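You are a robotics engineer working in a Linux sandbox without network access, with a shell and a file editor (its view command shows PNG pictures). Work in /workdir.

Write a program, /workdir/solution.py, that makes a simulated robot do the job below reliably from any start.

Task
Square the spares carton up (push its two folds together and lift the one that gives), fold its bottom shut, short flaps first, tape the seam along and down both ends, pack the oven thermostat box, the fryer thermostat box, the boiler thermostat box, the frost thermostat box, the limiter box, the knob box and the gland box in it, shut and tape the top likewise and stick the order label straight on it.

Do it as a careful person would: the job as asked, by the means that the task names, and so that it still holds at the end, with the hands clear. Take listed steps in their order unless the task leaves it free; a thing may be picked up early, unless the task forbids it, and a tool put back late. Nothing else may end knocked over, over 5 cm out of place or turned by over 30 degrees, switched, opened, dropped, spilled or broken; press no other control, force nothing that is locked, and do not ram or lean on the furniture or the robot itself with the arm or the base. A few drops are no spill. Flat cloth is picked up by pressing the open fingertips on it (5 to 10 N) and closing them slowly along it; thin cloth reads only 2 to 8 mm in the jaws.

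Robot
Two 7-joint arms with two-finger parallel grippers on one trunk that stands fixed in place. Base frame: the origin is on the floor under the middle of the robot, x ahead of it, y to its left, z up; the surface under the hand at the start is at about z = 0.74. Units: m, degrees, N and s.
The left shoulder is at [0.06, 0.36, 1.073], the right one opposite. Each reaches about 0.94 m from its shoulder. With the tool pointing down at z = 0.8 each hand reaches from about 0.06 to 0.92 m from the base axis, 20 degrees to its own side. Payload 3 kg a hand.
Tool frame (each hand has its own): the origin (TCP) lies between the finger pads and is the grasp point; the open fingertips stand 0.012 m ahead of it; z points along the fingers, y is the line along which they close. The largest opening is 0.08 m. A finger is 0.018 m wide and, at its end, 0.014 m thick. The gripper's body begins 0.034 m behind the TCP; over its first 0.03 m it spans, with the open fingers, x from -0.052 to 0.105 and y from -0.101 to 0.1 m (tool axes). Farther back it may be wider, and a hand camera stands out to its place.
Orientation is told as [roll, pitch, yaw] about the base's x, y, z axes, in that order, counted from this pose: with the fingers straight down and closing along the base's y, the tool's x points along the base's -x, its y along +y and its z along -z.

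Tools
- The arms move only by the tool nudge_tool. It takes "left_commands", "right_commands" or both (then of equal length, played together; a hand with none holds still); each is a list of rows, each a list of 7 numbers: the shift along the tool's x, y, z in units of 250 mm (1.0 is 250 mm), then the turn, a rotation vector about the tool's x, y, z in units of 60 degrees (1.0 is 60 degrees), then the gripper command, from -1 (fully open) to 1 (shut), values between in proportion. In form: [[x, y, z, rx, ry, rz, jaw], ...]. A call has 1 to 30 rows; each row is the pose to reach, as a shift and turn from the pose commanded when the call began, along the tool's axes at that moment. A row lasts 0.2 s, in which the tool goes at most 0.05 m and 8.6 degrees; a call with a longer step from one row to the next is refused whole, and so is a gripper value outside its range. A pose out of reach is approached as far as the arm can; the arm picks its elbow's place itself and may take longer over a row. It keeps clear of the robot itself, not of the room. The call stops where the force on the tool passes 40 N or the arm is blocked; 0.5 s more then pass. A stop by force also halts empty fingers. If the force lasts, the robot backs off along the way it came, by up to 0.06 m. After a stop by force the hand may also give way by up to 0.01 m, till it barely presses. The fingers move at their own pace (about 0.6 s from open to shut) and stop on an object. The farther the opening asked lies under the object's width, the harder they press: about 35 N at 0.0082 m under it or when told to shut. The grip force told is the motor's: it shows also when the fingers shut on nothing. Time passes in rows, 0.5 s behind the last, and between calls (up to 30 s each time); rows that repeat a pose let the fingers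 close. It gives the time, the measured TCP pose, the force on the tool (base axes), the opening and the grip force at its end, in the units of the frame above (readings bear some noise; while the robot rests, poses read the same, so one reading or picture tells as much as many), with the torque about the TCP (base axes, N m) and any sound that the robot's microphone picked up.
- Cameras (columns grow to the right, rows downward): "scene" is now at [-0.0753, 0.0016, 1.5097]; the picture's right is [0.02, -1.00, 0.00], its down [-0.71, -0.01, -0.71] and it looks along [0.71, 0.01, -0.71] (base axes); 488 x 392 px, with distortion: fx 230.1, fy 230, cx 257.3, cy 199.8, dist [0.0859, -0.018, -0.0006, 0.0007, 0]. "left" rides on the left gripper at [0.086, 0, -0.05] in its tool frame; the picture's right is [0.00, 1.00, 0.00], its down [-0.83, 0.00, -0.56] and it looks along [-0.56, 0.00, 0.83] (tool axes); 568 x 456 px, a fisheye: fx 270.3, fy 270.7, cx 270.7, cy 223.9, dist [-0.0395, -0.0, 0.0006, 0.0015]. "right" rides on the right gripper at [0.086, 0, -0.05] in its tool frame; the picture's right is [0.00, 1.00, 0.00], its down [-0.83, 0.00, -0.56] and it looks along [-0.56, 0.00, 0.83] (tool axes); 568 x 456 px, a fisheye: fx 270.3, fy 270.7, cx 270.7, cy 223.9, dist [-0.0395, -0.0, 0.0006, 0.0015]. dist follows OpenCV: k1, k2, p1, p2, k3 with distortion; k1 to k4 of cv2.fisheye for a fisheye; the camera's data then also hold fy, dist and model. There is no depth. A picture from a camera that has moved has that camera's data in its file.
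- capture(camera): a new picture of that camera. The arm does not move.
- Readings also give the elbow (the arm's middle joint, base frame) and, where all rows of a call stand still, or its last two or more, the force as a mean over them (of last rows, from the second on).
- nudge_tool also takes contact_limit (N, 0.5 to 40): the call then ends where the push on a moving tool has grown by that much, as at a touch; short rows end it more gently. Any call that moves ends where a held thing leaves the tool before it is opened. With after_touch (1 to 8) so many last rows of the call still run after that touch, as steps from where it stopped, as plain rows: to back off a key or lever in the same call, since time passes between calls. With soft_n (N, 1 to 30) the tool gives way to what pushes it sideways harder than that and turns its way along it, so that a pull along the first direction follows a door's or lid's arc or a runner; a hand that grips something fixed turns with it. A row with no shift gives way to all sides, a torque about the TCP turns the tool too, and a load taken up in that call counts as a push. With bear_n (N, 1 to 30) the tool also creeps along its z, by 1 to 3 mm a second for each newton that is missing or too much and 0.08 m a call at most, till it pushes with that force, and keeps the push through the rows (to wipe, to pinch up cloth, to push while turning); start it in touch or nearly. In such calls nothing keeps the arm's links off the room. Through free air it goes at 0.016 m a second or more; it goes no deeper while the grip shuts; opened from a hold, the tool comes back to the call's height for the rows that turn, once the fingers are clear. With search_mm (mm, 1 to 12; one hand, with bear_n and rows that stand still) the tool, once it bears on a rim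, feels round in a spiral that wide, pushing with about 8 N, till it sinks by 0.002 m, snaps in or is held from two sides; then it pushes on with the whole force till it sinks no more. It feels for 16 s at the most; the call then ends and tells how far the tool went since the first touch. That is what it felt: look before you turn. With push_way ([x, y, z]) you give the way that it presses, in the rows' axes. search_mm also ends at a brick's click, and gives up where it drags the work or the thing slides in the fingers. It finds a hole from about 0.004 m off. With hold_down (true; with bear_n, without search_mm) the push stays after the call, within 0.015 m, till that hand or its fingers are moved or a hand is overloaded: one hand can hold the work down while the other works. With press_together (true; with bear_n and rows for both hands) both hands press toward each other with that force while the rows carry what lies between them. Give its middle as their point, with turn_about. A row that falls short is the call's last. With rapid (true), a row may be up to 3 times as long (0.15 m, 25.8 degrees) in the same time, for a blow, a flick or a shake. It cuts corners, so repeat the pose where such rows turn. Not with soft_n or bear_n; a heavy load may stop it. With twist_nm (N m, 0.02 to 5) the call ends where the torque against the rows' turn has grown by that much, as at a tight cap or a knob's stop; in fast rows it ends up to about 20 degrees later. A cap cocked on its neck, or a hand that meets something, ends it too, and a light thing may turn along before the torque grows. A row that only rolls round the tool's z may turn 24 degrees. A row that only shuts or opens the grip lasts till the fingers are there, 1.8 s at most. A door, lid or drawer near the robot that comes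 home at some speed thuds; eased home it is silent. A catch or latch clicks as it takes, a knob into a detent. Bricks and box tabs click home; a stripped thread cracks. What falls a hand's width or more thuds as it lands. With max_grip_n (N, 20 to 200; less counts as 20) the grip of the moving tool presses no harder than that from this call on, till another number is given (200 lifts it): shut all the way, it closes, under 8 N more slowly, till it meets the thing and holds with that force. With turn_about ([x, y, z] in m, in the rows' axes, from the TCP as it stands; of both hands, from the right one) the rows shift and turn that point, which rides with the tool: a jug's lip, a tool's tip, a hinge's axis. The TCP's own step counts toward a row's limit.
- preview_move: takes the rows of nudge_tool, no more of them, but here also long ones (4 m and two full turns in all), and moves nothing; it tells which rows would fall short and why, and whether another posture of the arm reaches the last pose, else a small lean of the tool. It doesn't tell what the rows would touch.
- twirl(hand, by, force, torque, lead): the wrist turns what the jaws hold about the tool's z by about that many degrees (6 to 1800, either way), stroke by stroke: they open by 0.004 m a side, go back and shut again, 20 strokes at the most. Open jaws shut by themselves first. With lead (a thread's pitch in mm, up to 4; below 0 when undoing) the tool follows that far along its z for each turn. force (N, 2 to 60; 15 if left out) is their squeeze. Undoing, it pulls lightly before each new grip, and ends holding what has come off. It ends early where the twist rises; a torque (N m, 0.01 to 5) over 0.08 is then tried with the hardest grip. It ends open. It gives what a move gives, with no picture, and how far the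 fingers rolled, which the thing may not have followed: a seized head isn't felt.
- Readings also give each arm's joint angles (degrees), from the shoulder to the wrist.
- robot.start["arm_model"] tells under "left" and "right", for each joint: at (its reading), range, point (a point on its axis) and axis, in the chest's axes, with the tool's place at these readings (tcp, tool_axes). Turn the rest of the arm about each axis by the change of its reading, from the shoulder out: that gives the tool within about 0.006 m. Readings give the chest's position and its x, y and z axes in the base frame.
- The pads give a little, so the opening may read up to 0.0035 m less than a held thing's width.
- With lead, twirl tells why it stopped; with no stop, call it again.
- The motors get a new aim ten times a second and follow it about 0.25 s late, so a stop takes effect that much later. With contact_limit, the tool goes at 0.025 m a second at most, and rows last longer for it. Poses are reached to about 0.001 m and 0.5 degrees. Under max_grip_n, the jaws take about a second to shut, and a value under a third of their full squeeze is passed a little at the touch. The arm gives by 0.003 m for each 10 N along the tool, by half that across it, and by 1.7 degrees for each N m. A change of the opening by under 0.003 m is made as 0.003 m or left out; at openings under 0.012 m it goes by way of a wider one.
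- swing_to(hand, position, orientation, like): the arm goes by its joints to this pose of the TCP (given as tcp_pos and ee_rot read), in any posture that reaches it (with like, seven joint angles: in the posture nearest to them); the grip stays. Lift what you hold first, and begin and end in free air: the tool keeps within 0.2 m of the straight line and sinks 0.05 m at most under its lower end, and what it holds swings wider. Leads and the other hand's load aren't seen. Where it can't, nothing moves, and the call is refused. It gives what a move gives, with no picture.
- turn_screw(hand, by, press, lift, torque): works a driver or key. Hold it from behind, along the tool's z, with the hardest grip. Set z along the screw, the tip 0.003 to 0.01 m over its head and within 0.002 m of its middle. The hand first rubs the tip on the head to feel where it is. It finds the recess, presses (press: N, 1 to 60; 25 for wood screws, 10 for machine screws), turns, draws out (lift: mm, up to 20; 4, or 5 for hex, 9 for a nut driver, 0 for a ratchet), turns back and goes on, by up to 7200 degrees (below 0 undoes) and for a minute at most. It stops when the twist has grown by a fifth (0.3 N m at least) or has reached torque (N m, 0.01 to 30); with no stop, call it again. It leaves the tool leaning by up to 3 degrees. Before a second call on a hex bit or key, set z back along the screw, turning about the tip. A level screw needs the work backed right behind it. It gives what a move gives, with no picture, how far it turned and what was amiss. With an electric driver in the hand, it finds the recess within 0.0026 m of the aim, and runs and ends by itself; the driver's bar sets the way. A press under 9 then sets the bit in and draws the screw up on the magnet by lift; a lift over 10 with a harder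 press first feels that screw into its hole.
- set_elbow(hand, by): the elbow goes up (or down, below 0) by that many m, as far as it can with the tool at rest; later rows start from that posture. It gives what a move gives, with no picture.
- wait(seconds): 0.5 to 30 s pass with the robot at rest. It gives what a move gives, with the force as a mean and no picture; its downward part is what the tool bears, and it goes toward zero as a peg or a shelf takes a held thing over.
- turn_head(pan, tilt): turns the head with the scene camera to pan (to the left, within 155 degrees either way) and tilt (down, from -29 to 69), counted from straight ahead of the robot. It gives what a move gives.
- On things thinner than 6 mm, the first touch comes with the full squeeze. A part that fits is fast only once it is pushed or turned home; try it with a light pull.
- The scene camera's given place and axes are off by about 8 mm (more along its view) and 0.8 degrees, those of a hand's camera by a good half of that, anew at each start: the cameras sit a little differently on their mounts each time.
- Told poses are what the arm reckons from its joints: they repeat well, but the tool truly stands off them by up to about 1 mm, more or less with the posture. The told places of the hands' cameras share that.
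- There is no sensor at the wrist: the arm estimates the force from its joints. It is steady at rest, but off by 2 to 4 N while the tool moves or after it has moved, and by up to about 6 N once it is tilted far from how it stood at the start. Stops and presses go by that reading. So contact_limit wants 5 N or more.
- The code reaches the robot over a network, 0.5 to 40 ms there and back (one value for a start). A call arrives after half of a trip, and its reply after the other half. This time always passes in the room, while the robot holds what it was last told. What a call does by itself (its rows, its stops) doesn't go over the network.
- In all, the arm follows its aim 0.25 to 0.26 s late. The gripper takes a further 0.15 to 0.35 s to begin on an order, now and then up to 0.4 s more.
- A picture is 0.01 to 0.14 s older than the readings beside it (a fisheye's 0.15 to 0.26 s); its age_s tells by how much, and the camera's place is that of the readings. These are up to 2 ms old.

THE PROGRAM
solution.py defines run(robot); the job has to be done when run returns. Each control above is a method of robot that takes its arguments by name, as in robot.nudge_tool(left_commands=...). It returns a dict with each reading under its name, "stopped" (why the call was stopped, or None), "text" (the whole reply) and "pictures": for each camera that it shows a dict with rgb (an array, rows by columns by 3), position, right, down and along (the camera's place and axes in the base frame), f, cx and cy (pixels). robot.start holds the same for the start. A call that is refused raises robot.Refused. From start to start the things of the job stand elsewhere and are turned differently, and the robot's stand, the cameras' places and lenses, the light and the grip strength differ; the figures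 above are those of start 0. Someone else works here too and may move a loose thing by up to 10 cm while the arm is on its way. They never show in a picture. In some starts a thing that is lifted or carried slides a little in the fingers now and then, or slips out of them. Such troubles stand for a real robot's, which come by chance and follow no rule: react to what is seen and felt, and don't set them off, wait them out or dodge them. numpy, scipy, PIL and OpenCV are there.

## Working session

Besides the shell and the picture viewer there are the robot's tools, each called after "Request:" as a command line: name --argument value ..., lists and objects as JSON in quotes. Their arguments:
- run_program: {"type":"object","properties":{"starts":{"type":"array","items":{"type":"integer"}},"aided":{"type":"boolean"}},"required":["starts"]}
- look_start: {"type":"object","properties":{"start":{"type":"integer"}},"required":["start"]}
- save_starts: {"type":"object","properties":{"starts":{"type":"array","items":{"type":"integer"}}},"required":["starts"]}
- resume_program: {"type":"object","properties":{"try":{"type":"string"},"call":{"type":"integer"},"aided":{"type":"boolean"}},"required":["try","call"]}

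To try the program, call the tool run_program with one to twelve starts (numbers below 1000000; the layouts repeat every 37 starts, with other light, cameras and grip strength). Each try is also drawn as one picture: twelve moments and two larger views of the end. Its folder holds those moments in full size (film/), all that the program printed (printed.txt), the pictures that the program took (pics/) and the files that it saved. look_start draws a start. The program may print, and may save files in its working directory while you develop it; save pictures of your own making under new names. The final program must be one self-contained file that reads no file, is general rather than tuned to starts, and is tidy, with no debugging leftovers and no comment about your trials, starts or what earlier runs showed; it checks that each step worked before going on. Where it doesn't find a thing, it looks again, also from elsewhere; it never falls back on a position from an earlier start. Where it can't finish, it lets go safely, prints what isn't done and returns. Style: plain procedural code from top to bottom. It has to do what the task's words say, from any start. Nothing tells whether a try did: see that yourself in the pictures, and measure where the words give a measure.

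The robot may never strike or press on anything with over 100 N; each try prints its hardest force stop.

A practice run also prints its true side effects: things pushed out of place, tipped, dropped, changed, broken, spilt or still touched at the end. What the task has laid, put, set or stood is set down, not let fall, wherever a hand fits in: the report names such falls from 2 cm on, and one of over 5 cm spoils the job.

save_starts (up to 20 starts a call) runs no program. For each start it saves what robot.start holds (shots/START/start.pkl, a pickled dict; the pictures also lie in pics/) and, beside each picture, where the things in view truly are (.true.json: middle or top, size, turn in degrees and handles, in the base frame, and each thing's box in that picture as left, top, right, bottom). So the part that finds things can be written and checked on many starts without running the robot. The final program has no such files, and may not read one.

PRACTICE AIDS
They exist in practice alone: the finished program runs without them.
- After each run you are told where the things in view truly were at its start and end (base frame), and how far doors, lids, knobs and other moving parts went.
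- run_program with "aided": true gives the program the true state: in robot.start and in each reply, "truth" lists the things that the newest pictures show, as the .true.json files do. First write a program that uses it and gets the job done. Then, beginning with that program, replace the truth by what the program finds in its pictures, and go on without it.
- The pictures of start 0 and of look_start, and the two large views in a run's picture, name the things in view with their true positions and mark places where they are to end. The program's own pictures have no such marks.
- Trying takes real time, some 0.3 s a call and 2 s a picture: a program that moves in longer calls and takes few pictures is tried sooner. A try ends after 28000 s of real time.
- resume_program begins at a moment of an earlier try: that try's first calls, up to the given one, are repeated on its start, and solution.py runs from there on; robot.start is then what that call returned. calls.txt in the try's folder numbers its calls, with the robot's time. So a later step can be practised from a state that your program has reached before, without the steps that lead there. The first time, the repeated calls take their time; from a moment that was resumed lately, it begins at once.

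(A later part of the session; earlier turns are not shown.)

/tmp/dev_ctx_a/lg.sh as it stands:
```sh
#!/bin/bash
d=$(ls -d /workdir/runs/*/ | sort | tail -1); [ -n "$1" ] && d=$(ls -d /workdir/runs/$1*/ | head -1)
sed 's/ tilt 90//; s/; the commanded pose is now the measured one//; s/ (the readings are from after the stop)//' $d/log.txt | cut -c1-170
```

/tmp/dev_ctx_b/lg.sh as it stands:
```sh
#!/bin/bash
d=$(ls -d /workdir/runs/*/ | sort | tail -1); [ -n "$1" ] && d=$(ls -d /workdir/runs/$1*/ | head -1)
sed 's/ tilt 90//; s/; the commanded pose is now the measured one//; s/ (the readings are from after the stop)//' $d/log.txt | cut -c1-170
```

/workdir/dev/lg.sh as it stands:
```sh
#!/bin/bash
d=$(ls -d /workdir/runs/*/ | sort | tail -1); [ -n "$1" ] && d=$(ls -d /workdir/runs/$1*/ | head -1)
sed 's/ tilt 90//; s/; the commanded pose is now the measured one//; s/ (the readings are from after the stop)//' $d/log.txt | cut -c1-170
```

```bash
cd /workdir/dev; ls /workdir/runs | tail -20; cat label.py
```

```text
141_start434
141_start435
141_start436
141_start437
141_start438
141_start439
141_start440
141_start441
142_start419
142_start434
142_start442
142_start443
142_start444
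142_start445
142_start446
142_start447
142_start448
142_start449
142_start450
142_start451


# ---------------------------------------------------------------- the label

LABEL_GRIP = A(-0.052, -0.030, 0)  # where it is pinched, from its middle


def sideways(heading, dip):
    """Tool axes of a hand that points along heading, dip degrees down, and closes from above and below."""
    z, x = way(heading) * cos(dip) - Z * sin(dip), way(heading + 90)
    return np.column_stack([x, np.cross(z, x), z])


def label_pinch():
    """Where the label is pinched, and at what angle to its length: as nearly across it as the arm reaches."""
    centre, heading = S.label
    p = at(centre, LABEL_Z + 0.005) + rot(Z, heading) @ LABEL_GRIP
    return p, next((angle for angle in (75, 68, 61) if posture('right', p + 0.015 * X, sideways(heading + angle, 33)) is not None), 54)


def take_label():
    """Pinch the corner that stands out from the feeder and peel the label off."""
    _, heading = S.label = find_on_right('label', label_in, look_down('right', *S.label, 0.98))
    p, angle = label_pinch()
    before, R = p - 0.035 * way(heading + 25), sideways(heading + angle, 33)
    print('   pinch', angle)  #DEV
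    go(right=[(at(S.aim['right'][0], 1.02), S.aim['right'][1]), (at(before, 1.0), R)], jaws={'right': 0.03})
    settle('right')
    go(right=(before, R), step=0.03)
    go(right=(p, R), step=0.01, hold=1)
    lb('in')  #DEV
    grip('right', 0, 3, max_grip_n=20)
    lb('shut')  #DEV
    go(right=[(p + 0.035 * Z, R), (p + 0.105 * Z + 0.02 * way(heading), R), (p + 0.145 * Z + 0.02 * way(heading), R)], step=0.005)
    lb('up')  #DEV


def on_flap_middle(x, y, z):
    """A point counted from the middle of the right top flap, x along the seam."""
    return at(S.centre, S.top) + rot(Z, near(S.yaw, 0, 180)) @ A(x, y - WIDE / 2, z)


def label_from_above(x, z, raised=0.0):
    """The label over the carton, or None. The tape may glare, so the left hand also looks from the side."""
    for aside in (0.035, 0.13):
        views = look_down('left', on_flap_middle(x, aside, 0), near(S.yaw, 0, 180), 1.06)
        seen = label_in(views, S.top + z, around(on_flap_middle(0, 0.02, 0), 0.1), raised)
        if seen:
            return seen


def lay_label():
    """Lower the label until its far end lies on the right flap; lift and turn it until it is seen to lie straight."""
    _, angle = label_pinch()
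    heading = near(S.yaw, 0, 180) - 1.7  # it swings left as it is let go
    target = on_flap_middle(0.003, 0.005 - 0.0004 * (75 - angle), 0)  # the palm has to stay clear of the wall
    p, R = target + 0.022 * Z + rot(Z, heading) @ LABEL_GRIP, sideways(heading + angle - 1, 0)
    go(right=[(at(S.aim['right'][0], 1.0), S.aim['right'][1]), (at(p - 0.12 * R[:, 2], 1.0), R)])
    settle('right')
    go(right=(p + 0.05 * Z, R), step=0.03)
    for _ in range(4):
        go(right=[(p + 0.03 * Z, R), (p, R)], step=0.005, hold=2)
        seen = label_from_above(0.05, 0.006, 0.016)
        need(seen, 'the label is not in the fingers')
        print('   laid', mm(seen[0] - target), round(seen[1] - heading, 1))  #DEV
        if abs(heading - seen[1]) < 1.5 and np.linalg.norm((target - seen[0])[:2]) < 0.005:
            return
        shift('right', 0.03 * Z, step=0.005)
        turn = rot(Z, heading - seen[1])
        p, R = at(target + turn @ (p - seen[0]), p[2]), turn @ R
    go(right=[(p + 0.03 * Z, R), (p, R)], step=0.005, hold=2)


def let_label_go():
    """Hold the label's far half down with two fingertips and draw the other hand off it."""
    (p, R), heading = S.aim['right'], near(S.yaw, 0, 180)
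    P = leaning(way(heading - 90), 25)

    def thumb(z):
        return touching(on_flap_middle(0.03, 0.013, z), P, -0.009)

    go(left=[(on_flap_middle(0.03, 0.1, 0.2), S.aim['left'][1]), thumb(0.1)], jaws={'left': 0.025})
    settle('left')
    go(left=thumb(0.02), step=0.02)
    for z in (0.009, 0.005, 0.001, -0.003):
        if lag('left')[2] > -0.003:  # a bowed label meets the fingertips early, and gives only when the jaws open
            go(left=thumb(z), step=0.005, hold=1)
    print('   pressed', mm(lag('left')), mm(lag('right')), round(1000 * (pose('left')[0] - thumb(0)[0])[2]))  #DEV
    grip('right', 0.013)
    go(right=(p + 0.006 * Z, R), jaws={'right': 0.02}, hold=3)
    go(left=thumb(-0.003), step=0.005, hold=1)
    lb('open')  #DEV
    go(right=(p + 0.008 * Z - 0.036 * R[:, 2], R), step=0.004)
    lb('out')  #DEV
    go(right=[(p + up * Z - back * R[:, 2], R) for up, back in ((0.04, 0.06), (0.14, 0.16))], step=0.03)
    shift('left', 0.03 * Z, step=0.01)


def label_on_carton():
    find_carton()
    return label_from_above(-0.04, 0)


def press_label(centre, heading):
    """Press the label on along its middle and then along its sides; wiping would drag the carton."""
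    def spot(x, z):
        return at(centre + x * way(heading), S.top + z), upright(heading)

    go(left=spot(0.046, 0.04), jaws={'left': 0})
    for width, direction in ((0, -1), (0.04, 1)):
        dabs = product(direction * np.linspace(-0.044, 0.044, 5), (0.02, 0.016, 0.012, 0.009, 0.009, 0.02, 0.02))
        go(left=[spot(*dab) for dab in dabs], jaws={'left': width}, step=0.024)
```

```bash
cd /workdir/dev; cat steps.py; ./lg.sh 142_start446 | tail -60
```

```text
# ---------------------------------------------------------------- the job, step by step

def find_flat_carton():
    park()
    flat = flat_carton_in(look('scene'))
    for hand in SIDE:
        if flat is None:
            flat = flat_carton_in(look_down(hand, A(0.6, 0.08 * SIDE[hand], 0)))
            park()
    need(flat is not None, 'the flat carton is not to be seen')
    return flat


def look_over():
    """Find everything, true the cameras up on the flat carton and choose the working spot."""
    flat = find_flat_carton()
    views = look('scene')
    for hand, side in SIDE.items():
        for x, y, turn, height in ((-0.05, 0.05, 0, 1.05), (0.03, 0.1, -90, 0.95), (0.04, 0.03, -180, 1.05), (-0.02, 0.27, 0, 1.12)):
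            views += look_down(hand, at(flat, 0) + A(x, side * y, 0), side * turn, height)
        park()
    views = balance_colours(views, flat)
    S.flat = adjust_cameras(views, flat)
    chk_flat()  #DEV
    S.corner = table_corner(views)
    print('   corner', mm(S.corner))  #DEV
    S.gun, S.label = find_on_right('tape gun', gun_in, views[-1:]), find_on_right('label', label_in, views[-1:])
    S.spot = A(0.635, max(-0.01, S.gun[0][1] + 0.31), 0)


def square_carton():
    if S.top is None:
        seen = find_flat_carton()
        if np.linalg.norm(seen[:2] - S.flat[:2]) > 0.004 or abs(seen[2] - S.flat[2]) > 1.5:
            S.flat = fit(look_down('left', at(seen, 0) - 0.05 * X, 0, 1.05), flat_carton, seen, A(0.02, 0.02, 5)).values
            chk_flat()  #DEV
        find_boxes(list(BOXES))
        clear_away()
        park()
        clear_the_fold()
        square_up()
        S.centre, S.yaw, S.top = S.spot, 90, BOTTOM_UP
    _, seen = find_carton(skew=15)
    need(abs(seen[3]) < 25 and abs(near(S.yaw, 90, 180) - 90) < 20, 'the carton is not square')


def fold_flaps():
    """Short flaps first; each long flap is then creased over them, and keeps them down."""
    if S.top == BOTTOM_UP and not short_flaps_down(find_carton(skew=15)[0]):
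        crease_shorts()
    for _ in range(6):
        views, seen = bring_to(90)
        down = short_flaps_down(views)
        angles = [long_flap_angle(views, seen, far) for far in (False, True)]
        chk_flaps(angles)  #DEV
        if min(angles) > 30 and down:
            return
        need(down or max(angles) < 25, 'a short flap is not under the long ones')
        crease_long(angles[0] > 30, 70 if down else 40 if S.top == BOTTOM_UP else 0)
    raise Trouble('the flaps do not stay folded')


def tape_seam():
    """A strip that broke or falls short is taped over."""
    if S.home:
        attempt(put_gun_back)
    for again in (False, True):
        bring_to(0)
        attempt(take_gun)
        whole = tape()
        attempt(put_gun_back)
        if seam_is_taped() and (again or (whole and end_is_taped(1) and end_is_taped(-1))):
            if again: end_is_taped(1); end_is_taped(-1)  #DEV
            return
    raise Trouble('the seam is not covered')


def turn_over():
    if S.top == BOTTOM_UP:
        bring_to(0)
        flip()
    bring_to(0)
    splay()
    views, seen = bring_to(90)
    print('   splayed', [round(long_flap_angle(views, seen, far)) for far in (False, True)])  #DEV
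    need(all(long_flap_angle(views, seen, far) < 10 for far in (False, True)), 'a long flap hangs over the opening')


def pack_boxes():
    """The four thermostats go on the floor in two rows, the small boxes on top of them."""
    bring_to(90)
    find_boxes(list(S.boxes))
    for name in [name for name in BOXES if name in S.boxes]:
        pack(name)


def put_label_on():
    label = label_on_carton()
    if not label:
        bring_to(0)
        take_label()
        attempt(lay_label)
        let_label_go()
        label = label_on_carton()
    need(label, 'the label is not on the carton')
    press_label(*label)
    label = label_on_carton()
    park()
    need(label, 'the label did not stay on the carton')
    askew = abs(near(label[1] - S.yaw, 0, 180))
    print(f'The label lies {askew:.1f} degrees off the seam.')
    need(askew < 5, 'the label is not straight')


def withdraw():
    """Set down what the hands hold, except for the tape gun, and take them away from whatever they touch."""
    S.armed = holds_gun()
    for hand in SIDE:
        with suppress(Trouble):
            if S.jaw[hand] == 0 and opening(hand) > 0.01 and not (hand == 'right' and S.armed):
                lower(hand, S.aim[hand][0][2] - TABLE)
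                grip(hand, 0.08, max_grip_n=200)
            shift(hand, -0.03 * S.aim[hand][1][:, 2], step=0.01)
            go(**{hand: (at(S.aim[hand][0], max(S.aim[hand][0][2], 1.1)), S.aim[hand][1])}, step=0.02)
        with suppress(S.robot.Refused):
            settle(hand)


def attempt(step, tries=3):
    """Run a step; when it fails, withdraw and begin it again."""
    for left in reversed(range(tries)):
        try:
            return step()
        except (Trouble, S.robot.Refused) as trouble:
            print(f'{step.__name__}: {trouble}')
            dev_trouble(trouble)  #DEV
            withdraw()
            need(left, str(trouble))


STEPS = (('find the things', look_over), ('square the carton up', square_carton), ('fold the bottom shut', fold_flaps),
         ('tape the bottom', tape_seam), ('turn the carton over', turn_over), ('pack the boxes', pack_boxes),
         ('fold the top shut', fold_flaps), ('tape the top', tape_seam), ('stick the label on', put_label_on))


def run(robot):
    begin(robot)
    for index, (_, step) in enumerate(STEPS):
        if not dev_stage(index): continue  #DEV
        try:
            attempt(step)
        except Trouble:
            if S.home:
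                with suppress(Trouble):
                    attempt(put_gun_back)
            print('Not done: ' + '; '.join(what for what, _ in STEPS[index:]) + '.')
            return
    if UNTIL > 8: finale()  #DEV
    print('The carton is packed, taped and labelled.')
   [-116.    7.] [10.  0.] 0.022 [-0.2  0.7 -4.5] rip, rip, rip | 26 6 4 129 100 53 36
   [-150.    1.] [96.  0.] 0.022 [-0.1  0.6  0.4]  | 36 24 10 159 153 92 -100
   [-150.   -6.] [96.  0.] 0.022 [ 0.5 -0.1  0.1]  | 36 26 9 159 153 93 -101
   [-145.   -6.] [96.  0.] 0.022 [-0.7  0.4 -0.2]  | 36 26 9 158 152 93 -101
   [-144.   -6.] [96.  0.] 0.022 [-0.4  0.6  0.5]  | 36 26 9 158 152 93 -101
   [-142.   -6.] [96.  0.] 0.022 [-0.2  0.3  0.2]  | 36 26 9 158 152 93 -101
   [-140.   -6.] [96.  0.] 0.022 [-0.2  0.6  0.7]  | 36 26 8 158 152 93 -101
   [-139.   -6.] [96.  0.] 0.022 [0.1 0.3 0.2]  | 36 26 8 158 152 93 -100
   [-138.   -6.] [96.  0.] 0.022 [-0.2  0.2  0.9]  | 36 26 8 157 151 93 -100
   [-136.   -6.] [96.  0.] 0.022 [-0.1 -0.4 -0.1]  | 36 26 8 157 151 92 -100
   [-134.   -6.] [96.  0.] 0.022 [ 1.4 -0.2  0.3] rip | 36 26 8 157 151 92 -100
   [-133.   -6.] [96.  0.] 0.022 [2.8 0.  0.2]  | 36 26 8 157 151 92 -100
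   [-133.  -35.] [96.  0.] 0.022 [2.7 0.3 1.5] rip | 36 32 7 154 149 95 -102
   [-133.  -49.] [96.  0.] 0.022 [ 2.5 -0.2  1.2] rip | 36 36 7 153 149 96 -103
   [-134.  -51.] [62.  0.] 0.022 [0.4 0.5 0.1] snap, rip, snap, rip, snap, rip, snap, rip | 30 9 13 155 146 66 -55
   [-134.  -52.] [48.  0.] 0.022 [0.3 0.4 0.7] snap, rip | 28 5 12 151 138 57 -33
   [-134.  -52.] [44.  0.] 0.022 [0.3 0.2 0.2]  | 28 4 12 149 134 55 -27
   [-134.  -53.] [40.  0.] 0.022 [ 0.8 -0.3  0.2] snap | 27 4 12 147 131 54 -20
   [-184.  -53.] [40.  0.] 0.022 [-0.2  0.2  0.4]  | 30 -1 14 154 138 54 -23
   [-169.   30.] [8. 0.] 0.022 [-0.2  0.2  0.4]  | 24 -1 9 136 102 52 39
   taped F [3 1 0] [0 -2 -3] lag [0 0 -0] [-0 -0 0] th=90 ltf=90 ftf=90 btf=90 [635 121 792] 0.0
   whole True
   gun back [-41 17 -0] -9.0 1 0.022
   gun [591 -280] -8.7 1.00 err [3 0] 0.3
   label [594 -472] 27.6 1.00 err [2 2] -0.4
   carton [0 -1] 0.6 sk1 1.00 err [0 1] 0.6
   seam (-0.11, 0) 1.0 0.81/0.53 0.82/0.53
   seam (0.124, -0.012) 1.0 0.86/0.59
   seam (-0.124, -0.012) 1.0 0.83/0.52
== 8 stick the label on call 491 t 931
   carton [1 -1] 0.6 sk1 1.00 err [0 1] 0.6
   carton [0 -1] 0.8 sk1 1.00 err [0 1] 0.8
   label [593 -473] 27.8 0.96 err [1 1] -0.2
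   pinch 75
   label [636 -4] -1.2 0.96 err [-1 -0] -1.2
   laid [-3 -2 -845] -0.3
   pressed [0 1 -5] [-1 0 -3] 6
   carton [1 -0] 0.6 sk1 1.00 err [-1 1] -0.4
   label [633 -7] -5.2 1.00 err [-1 0] -0.2
   carton [1 -0] 0.5 sk1 1.00 err [-1 1] -0.5
   label [634 -7] -5.2 1.00 err [-0 0] -0.2
The label lies 5.6 degrees off the seam.
put_label_on: the label is not straight
   TROUBLE call 546 t 1054 [] qL[ 6 -34 -22 144 -12 68 -7] qR[-22 -31  4 145  2 66 -20]
   carton [1 -0] 0.6 sk1 1.00 err [-1 1] -0.4
   label [633 -7] -5.2 1.00 err [-1 0] -0.2
   carton [1 -1] 0.9 sk1 1.00 err [-1 0] -0.1
   label [634 -7] -5.2 1.00 err [-0 0] -0.2
The label lies 6.1 degrees off the seam.
put_label_on: the label is not straight
   TROUBLE call 569 t 1106 [] qL[ 12 -35 -27 144 -16 69 -5] qR[-24 -31  5 145  3 66 -21]
   settle left (array([ 10.,  33., -37., 106.,  79., 109.,  39.]), array([-21.,  27.,   0., 107.,  67.,  96.,  42.])) [0 -0 -0]
   carton [1 -0] 1.3 sk0 1.00 err [-0 1] 0.3
   label [634 -7] -5.2 1.00 err [-0 0] -0.2
   carton [1 -1] 1.3 sk1 1.00 err [-0 0] 0.3
   label [634 -7] -5.2 1.00 err [0 0] -0.2
The label lies 6.5 degrees off the seam.
put_label_on: the label is not straight
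   TROUBLE call 593 t 1160 [] qL[-18 -31 -1 145  0 66 -18] qR[-24 -31  4 145  2 66 -21]
Not done: stick the label on.
```

```bash
cd /workdir/dev; for r in $(ls /workdir/runs | grep -E '^(139|140|141|142)_'); do echo "$r: $(./lg.sh $r 2>/dev/null | sed -n '/== 8/,$p' | grep -E 'pinch|laid|pressed|label \[|lies' | tr -s ' ' | sed -e 's/ 1.00 err/ e/' | tr '\n' ';' | cut -c1-330)"; done
```

```text
139_start412:  label [675 -485] -0.3 0.97 err [0 -0] -0.3; pinch 75; label [640 -52] -1.0 0.82 err [2 -0] -2.0; laid [1 0 -845] -0.5; pressed [-0 1 -5] [-0 -1 -3] 6; label [639 -57] 0.8 e [2 -0] -0.2; label [639 -57] 0.7 e [2 -0] -0.3;The label lies 0.3 degrees off the seam.; FINAL label [2 -42 845] 0.0 0 troubles 1 t 1151 calls 600;
139_start416:  label [727 -382] 0.1 0.97 err [2 3] 0.1; pinch 75; label [633 31] -1.0 0.85 err [-3 -1] -1.0; laid [-5 -3 -845] 0.0; label [638 34] -1.1 0.86 err [-2 -1] -1.1; laid [-0 -0 -845] -0.1; pressed [0 1 -4] [-0 -0 -3] 9; label [636 30] -0.1 e [-3 1] -0.1; label [637 30] -0.1 e [-2 1] -0.1;The label lies 0.9 degrees off the seam.; FIN
139_start417:  label [554 -537] 32.7 0.95 err [1 -1] -0.3; pinch 75; label [637 -47] -0.4 0.86 err [2 0] -1.4; laid [-0 2 -845] 0.9; pressed [0 0 -3] [-0 -0 -3] 8; label [635 -49] -1.5 0.90 err [2 1] 0.5; label [634 -49] -1.3 0.90 err [0 1] 0.7;The label lies 2.1 degrees off the seam.; FINAL label [-0 -40 845] -2.0 0 troubles 0 t 1004 calls 5
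139_start419: 
139_start424:  label [674 -435] -0.1 0.98 err [-1 0] -0.1; pinch 75; label [637 -20] -2.8 0.86 err [0 -1] -1.8; laid [0 -1 -845] -0.7; pressed [0 0 -6] [-0 -0 -3] 7; label [636 -25] -1.7 e [0 -1] -0.7; label [637 -25] -1.6 e [1 -1] -0.6;The label lies 1.3 degrees off the seam.; FINAL label [1 -43 845] -1.0 0 troubles 0 t 978 calls 509;
139_start425:  label [710 -507] -22.3 0.98 err [1 -1] -0.3; pinch 75; label [640 -33] -2.2 0.89 err [1 1] -1.2; laid [-1 1 -845] -0.7; pressed [0 0 -5] [-0 0 -3] 6; label [639 -38] -1.8 e [1 1] 0.2; label [639 -38] -1.8 e [1 1] 0.2;The label lies 2.0 degrees off the seam.; FINAL label [-0 -41 845] -2.0 0 troubles 0 t 1045 calls 540;
139_start426: 
139_start427:  label [675 -535] -0.0 0.97 err [-0 0] -0.0; pinch 75; label [635 -54] -0.1 0.86 err [-1 -1] -1.1; laid [-0 -1 -845] -0.4; pressed [0 1 -6] [-0 -0 -3] 7; label [635 -59] 0.9 e [-1 -1] -0.1; label [636 -59] 1.1 e [-0 -0] 0.1;The label lies 1.0 degrees off the seam.; FINAL label [1 -44 845] -1.0 0 troubles 0 t 1020 calls 530;
139_start428:  label [664 -456] 2.2 0.98 err [1 0] 0.2; pinch 75; label [635 -30] -1.0 0.86 err [-1 1] -1.0; laid [-3 1 -845] 0.5; pressed [-0 1 -4] [0 -1 -3] 5; label [633 -35] 1.7 e [-0 1] -0.3; label [633 -35] 1.8 e [-0 1] -0.2;The label lies 1.2 degrees off the seam.; FINAL label [-4 -42 845] 1.0 0 troubles 0 t 1083 calls 555;
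139_start429:  label [708 -469] 10.3 0.97 err [2 0] 0.3; pinch 75; label [636 -5] -2.1 0.88 err [0 1] -1.1; laid [-2 1 -845] -0.7; pressed [-0 1 -5] [0 -0 -2] 6; label [633 -10] -1.2 e [0 1] 0.8; label [633 -10] -1.3 e [0 1] 0.7;The label lies 1.9 degrees off the seam.; FINAL label [-3 -42 845] -2.0 0 troubles 1 t 1080 calls 569;
139_start430:  label [681 -530] -37.3 0.98 err [-2 -0] -0.3; pinch 75; label [637 -48] -3.0 0.88 err [0 -1] -1.0; laid [1 -0 -845] -0.7; pressed [-1 1 -4] [-1 0 -2] 9; label [636 -53] -0.3 e [-0 -2] -0.3; label [636 -53] -0.5 e [-0 -2] -0.5;The label lies 0.2 degrees off the seam.; FINAL label [1 -42 845] 0.0 0 troubles 0 t 1089 calls 546;
139_start431:  label [724 -383] -0.2 0.98 err [-1 2] -0.2; pinch 75; label [635 31] -2.8 0.85 err [-1 -0] -1.8; laid [-2 -3 -845] -0.3; pressed [-0 1 -5] [-0 -0 -2] 6; label [634 27] -1.5 e [-1 -0] -0.5; label [634 26] -1.3 e [-2 0] -0.3;The label lies 0.7 degrees off the seam.; FINAL label [-1 -44 845] -1.0 0 troubles 0 t 1106 calls 551;
140_start426: 
141_start419:  label [686 -496] -28.5 0.97 err [2 -1] 0.5; pinch 75;
141_start426:  label [586 -370] 4.2 0.96 err [-2 1] 0.2; pinch 75; label [637 33] -2.2 0.85 err [0 -1] -1.2; laid [1 -1 -845] 0.0; pressed [0 1 -3] [-0 -1 -3] 8; label [636 28] 0.4 e [0 -1] -0.6; label [636 28] 0.4 e [0 -1] -0.6;The label lies 0.5 degrees off the seam.; FINAL label [-0 -43 845] 1.0 0 troubles 0 t 1078 calls 559;
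141_start432:  label [751 -544] 23.8 0.98 err [-2 -1] -0.2; pinch 68; label [640 -52] -2.4 0.88 err [2 -1] -1.4; laid [3 -1 -845] -0.3; pressed [-0 1 -6] [-1 -0 -2] 7; label [640 -56] -1.5 e [2 -1] -0.5; label [640 -57] -1.3 e [2 -2] -0.3;The label lies 1.5 degrees off the seam.; FINAL label [2 -46 845] -2.0 0 troubles 0 t 1097 calls 555;
141_start433:  label [775 -558] 5.1 0.97 err [-0 -0] 0.1; pinch 75; label [639 -48] -1.9 0.80 err [1 -1] -0.9; laid [1 -1 -845] 0.1; pressed [0 1 -3] [-0 1 -3] 8; label [637 -52] 0.6 e [1 -0] -0.4; label [637 -53] 0.6 e [1 -1] -0.4;The label lies 0.8 degrees off the seam.; FINAL label [1 -42 845] 1.0 0 troubles 0 t 1087 calls 557;
141_start434:  label [755 -520] 1.0 0.98 err [1 -2] -0.0; pinch 75; label [637 -45] -2.0 0.86 err [2 1] -2.0; laid [0 3 -845] -0.5; pressed [0 0 -4] [-0 -0 -3] 9; label [635 -46] -3.7 e [2 1] -0.7; label [635 -46] -3.7 e [2 1] -0.7;The label lies 3.6 degrees off the seam.; FINAL label [-1 -38 845] -3.0 0 troubles 1 t 1121 calls 604;
141_start435:  label [675 -535] -0.1 0.98 err [-0 -0] -0.1; pinch 75; label [640 -51] 0.5 0.78 err [2 0] -1.5; laid [2 1 -845] 0.4; pressed [0 1 -6] [-0 -1 -3] 7; label [638 -57] 1.0 e [1 1] 0.0; label [638 -57] 1.1 e [1 1] 0.1;The label lies 0.8 degrees off the seam.; FINAL label [1 -42 845] -1.0 0 troubles 0 t 1032 calls 530;
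141_start436:  label [715 -560] -14.8 0.97 err [-0 0] 0.2; pinch 75; label [637 -50] -2.8 0.85 err [1 0] -1.8; laid [1 -1 -845] -1.5; pressed [-0 1 -5] [-0 -0 -3] 6; label [636 -55] 0.1 e [1 0] 0.1; label [636 -55] -0.1 e [1 -0] -0.1;The label lies 0.5 degrees off the seam.; FINAL label [-0 -44 845] -1.0 0 troubles 0 t 1045 calls 539;
141_start437:  label [752 -529] -9.8 0.98 err [-1 1] 0.2; pinch 75; label [637 -49] -2.7 0.88 err [0 -1] -1.7; laid [1 -1 -845] -0.8; pressed [-0 1 -6] [-0 -1 -3] 7; label [636 -54] -1.5 e [1 -1] -0.5; label [636 -54] -1.4 e [1 -0] -0.4;The label lies 1.6 degrees off the seam.; FINAL label [1 -42 845] -1.0 0 troubles 1 t 1094 calls 574;
141_start438:  label [675 -483] -0.0 0.98 err [0 2] -0.0; pinch 75; label [636 -49] -2.7 0.86 err [-1 -1] -1.7; laid [-2 -2 -845] -0.7; pressed [-0 1 -5] [-0 -0 -3] 6; label [635 -54] -1.5 e [-1 -1] -0.5; label [636 -54] -1.4 e [-1 -0] -0.4;The label lies 1.2 degrees off the seam.; FINAL label [-0 -43 845] -1.0 0 troubles 0 t 1036 calls 539;
141_start439:  label [601 -521] 6.2 0.97 err [-0 1] 0.2; pinch 75; label [635 -50] -2.2 0.87 err [-1 -2] -1.2; laid [-2 -2 -845] -0.2; pressed [0 1 -5] [0 -0 -3] 6; label [634 -54] -0.4 e [-1 -1] 0.6; label [634 -53] -0.4 e [-1 -0] 0.6;The label lies 0.4 degrees off the seam.; FINAL label [-0 -44 845] -1.0 0 troubles 0 t 1056 calls 545;
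141_start440:  label [615 -428] 2.0 0.97 err [-0 -0] -0.0; pinch 75; label [639 1] -2.8 0.83 err [1 -1] -1.8; laid [0 -1 -845] -0.5; pressed [-0 0 -5] [0 -1 -3] 6; label [637 -4] -1.6 e [1 -1] -0.6; label [637 -4] -1.5 e [1 -1] -0.5;The label lies 1.1 degrees off the seam.; FINAL label [-1 -43 845] -1.0 0 troubles 0 t 1042 calls 537;
141_start441:  label [674 -535] -0.2 0.97 err [-1 0] -0.2; pinch 75; label [639 -49] -2.3 0.84 err [1 0] -1.3; laid [1 -1 -845] -0.5; pressed [0 1 -6] [-1 1 -3] 7; label [638 -54] -0.6 e [2 0] -0.6; label [637 -54] -0.6 e [1 0] -0.6;The label lies 0.4 degrees off the seam.; FINAL label [1 -44 845] 0.0 0 troubles 0 t 1115 calls 564;
142_start419: 
142_start434:  label [755 -520] 0.9 0.98 err [1 -2] -0.1; pinch 75; label [637 -46] -2.1 0.96 err [2 1] -2.1; laid [0 2 -845] -0.3; pressed [-0 0 -3] [-0 -0 -3] 8; label [634 -48] -2.2 e [2 1] -0.2; label [634 -48] -2.2 e [2 1] -0.2;The label lies 2.0 degrees off the seam.; FINAL label [-2 -39 845] -2.0 0 troubles 0 t 967 calls 506;
142_start442:  label [725 -573] 11.1 0.97 err [-2 1] 0.1; pinch 75; label [637 -47] -2.0 0.93 err [-2 -0] -1.0; laid [-1 -1 -845] -0.2; pressed [-0 0 -6] [-0 -0 -3] 7; label [636 -52] 1.0 e [-1 -0] 0.0; label [636 -53] 0.4 e [-2 -1] -0.6;The label lies 0.7 degrees off the seam.; FINAL label [2 -43 845] 1.0 0 troubles 0 t 1084 calls 555;
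142_start443:  label [761 -457] -10.2 0.98 err [1 0] -0.2; pinch 75; label [635 15] -2.4 0.95 err [-1 -1] -1.4; laid [-2 0 -845] -0.2; pressed [-0 0 -5] [-0 -0 -3] 6; label [633 10] -0.5 e [0 0] 0.5; label [634 10] -0.4 e [0 -0] 0.6;The label lies 0.4 degrees off the seam.; FINAL label [-2 -42 845] -1.0 0 troubles 1 t 1038 calls 544;
142_start444:  label [609 -459] -5.5 0.97 err [2 -1] -0.5; pinch 75; label [637 -48] -1.4 0.96 err [1 0] -0.4; laid [-2 -0 -845] 0.1; pressed [-0 1 -5] [-1 0 -3] 6; label [636 -52] 2.3 e [1 1] 0.3; label [636 -53] 2.6 e [1 0] 0.6;The label lies 2.2 degrees off the seam.; FINAL label [-0 -43 845] 2.0 0 troubles 0 t 1038 calls 542;
142_start445:  label [693 -478] -3.3 0.98 err [2 -1] -0.3; pinch 75; label [637 -20] -1.1 0.95 err [1 1] -1.1; laid [-0 2 -845] 0.7; pressed [1 -0 -3] [0 -1 -3] 8; label [636 -23] 2.0 e [1 2] -0.0; label [636 -23] 1.9 e [1 2] -0.1;The label lies 1.9 degrees off the seam.; FINAL label [-1 -40 845] 2.0 0 troubles 0 t 1033 calls 531;
142_start446:  label [593 -473] 27.8 0.96 err [1 1] -0.2; pinch 75; label [636 -4] -1.2 0.96 err [-1 -0] -1.2; laid [-3 -2 -845] -0.3; pressed [0 1 -5] [-1 0 -3] 6; label [633 -7] -5.2 e [-1 0] -0.2; label [634 -7] -5.2 e [-0 0] -0.2;The label lies 5.6 degrees off the seam.; label [633 -7] -5.2 e [-1 0] -0.2; label [634 -7] -5.2 e [-0 0] -0.2
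142_start447:  label [704 -528] -3.2 0.97 err [1 -0] -0.2; pinch 75; label [638 -44] -1.5 0.96 err [1 1] -1.5; laid [-0 2 -845] -0.1; pressed [0 0 -3] [-0 -1 -3] 8; label [637 -46] -2.2 e [2 1] -0.2; label [636 -46] -2.3 e [1 1] -0.3;The label lies 2.6 degrees off the seam.; FINAL label [-0 -38 845] -2.0 0 troubles 0 t 1026 calls 527;
142_start448:  label [751 -429] -37.2 0.98 err [1 -1] -0.2; pinch 75; label [636 -13] -1.2 0.95 err [1 -1] -1.2; laid [-1 -0 -845] 0.5; pressed [-0 1 -5] [-0 -0 -2] 6; label [634 -17] 1.8 e [0 -1] -0.2; label [634 -17] 1.9 e [0 -1] -0.1;The label lies 2.1 degrees off the seam.; FINAL label [-1 -44 845] 2.0 0 troubles 0 t 1049 calls 547;
142_start449:  label [675 -484] 0.0 0.98 err [0 1] 0.0; pinch 75; label [636 -47] -1.4 0.95 err [-1 1] -1.4; laid [-1 0 -845] 0.3; pressed [-0 1 -6] [-0 -0 -3] 7; label [635 -52] 2.0 e [0 1] 0.0; label [636 -52] 1.9 e [1 1] -0.1;The label lies 1.6 degrees off the seam.; FINAL label [-0 -44 845] 2.0 0 troubles 0 t 1065 calls 556;
142_start450:  label [565 -545] 17.3 0.96 err [1 -0] 0.3; pinch 75; label [638 -46] -1.9 0.96 err [1 0] -0.9; laid [-1 1 -845] 0.1; pressed [-0 1 -3] [-0 -1 -3] 8; label [636 -49] 0.9 e [1 -0] -0.1; label [636 -49] 0.9 e [1 -0] -0.1;The label lies 1.3 degrees off the seam.; FINAL label [-1 -40 845] 1.0 0 troubles 0 t 1081 calls 559;
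142_start451:  label [731 -521] 6.6 0.98 err [-1 2] -0.4; pinch 75; label [635 -52] -2.4 0.92 err [-1 -1] -1.4; laid [-2 -4 -845] -0.5; pressed [-1 1 -4] [-0 1 -3] 5; label [633 -56] -2.8 0.91 err [-1 -1] -0.8; label [633 -56] -2.7 0.91 err [-1 -1] -0.7;The label lies 2.4 degrees off the seam.; FINAL label [-1 -45 845] -2.0 0 troubles 1 t 113
```

```bash
cd /workdir/runs/142_start446; ls; ls pics | tail -40; sed -n '491,550p' calls.txt | cut -c1-170
```

```text
calls.txt
film
film.png
log.pkl
log.txt
pics
printed.txt
solution.py
stages.pkl
578_right.json
578_right.png
581_left.json
581_left.png
588_left.json
588_left.png
589_right.json
589_right.png
592_left.json
592_left.png
594_scene.json
594_scene.png
600_left.json
600_left.png
601_right.json
601_right.png
604_left.json
604_left.png
611_left.json
611_left.png
612_right.json
612_right.png
615_left.json
615_left.png
617_scene.json
617_scene.png
624_left.json
624_left.png
625_right.json
625_right.png
628_left.json
628_left.png
635_left.json
635_left.png
636_right.json
636_right.png
639_left.json
639_left.png
641_scene.json
641_scene.png
491 931.0 s capture
492 937.0 s nudge_tool
493 937.0 s capture
494 937.1 s capture
495 942.5 s nudge_tool
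496 943.2 s nudge_tool
497 943.2 s capture
498 945.3 s nudge_tool
499 946.0 s nudge_tool
500 946.0 s capture
501 952.1 s nudge_tool
502 952.1 s capture
503 952.2 s capture
504 958.1 s nudge_tool
505 958.9 s nudge_tool
506 958.9 s capture
507 962.3 s nudge_tool
508 964.0 s nudge_tool
509 965.7 s nudge_tool
510 968.2 s nudge_tool
511 974.7 s nudge_tool
512 978.2 s nudge_tool
513 979.8 s nudge_tool
514 982.7 s nudge_tool
515 988.0 s nudge_tool
516 988.8 s nudge_tool
517 988.8 s capture
518 992.8 s nudge_tool
519 994.1 s nudge_tool
520 995.4 s nudge_tool
521 996.4 s nudge_tool
522 997.3 s nudge_tool
523 999.2 s nudge_tool
524 1000.5 s nudge_tool
525 1001.5 s nudge_tool
526 1004.7 s nudge_tool
527 1006.6 s nudge_tool
528 1007.8 s nudge_tool
529 1011.9 s nudge_tool
530 1012.0 s capture
531 1012.0 s capture
532 1017.4 s nudge_tool
533 1018.1 s nudge_tool
534 1018.1 s capture
535 1019.7 s nudge_tool
536 1026.2 s nudge_tool
537 1027.7 s nudge_tool
538 1034.6 s nudge_tool
539 1036.2 s nudge_tool
540 1042.3 s nudge_tool
541 1042.3 s capture
542 1042.4 s capture
543 1047.8 s nudge_tool
544 1048.5 s nudge_tool
545 1048.5 s capture
546 1054.1 s nudge_tool
547 1054.1 s capture
548 1055.3 s nudge_tool
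549 1056.0 s nudge_tool
550 1057.1 s nudge_tool
```

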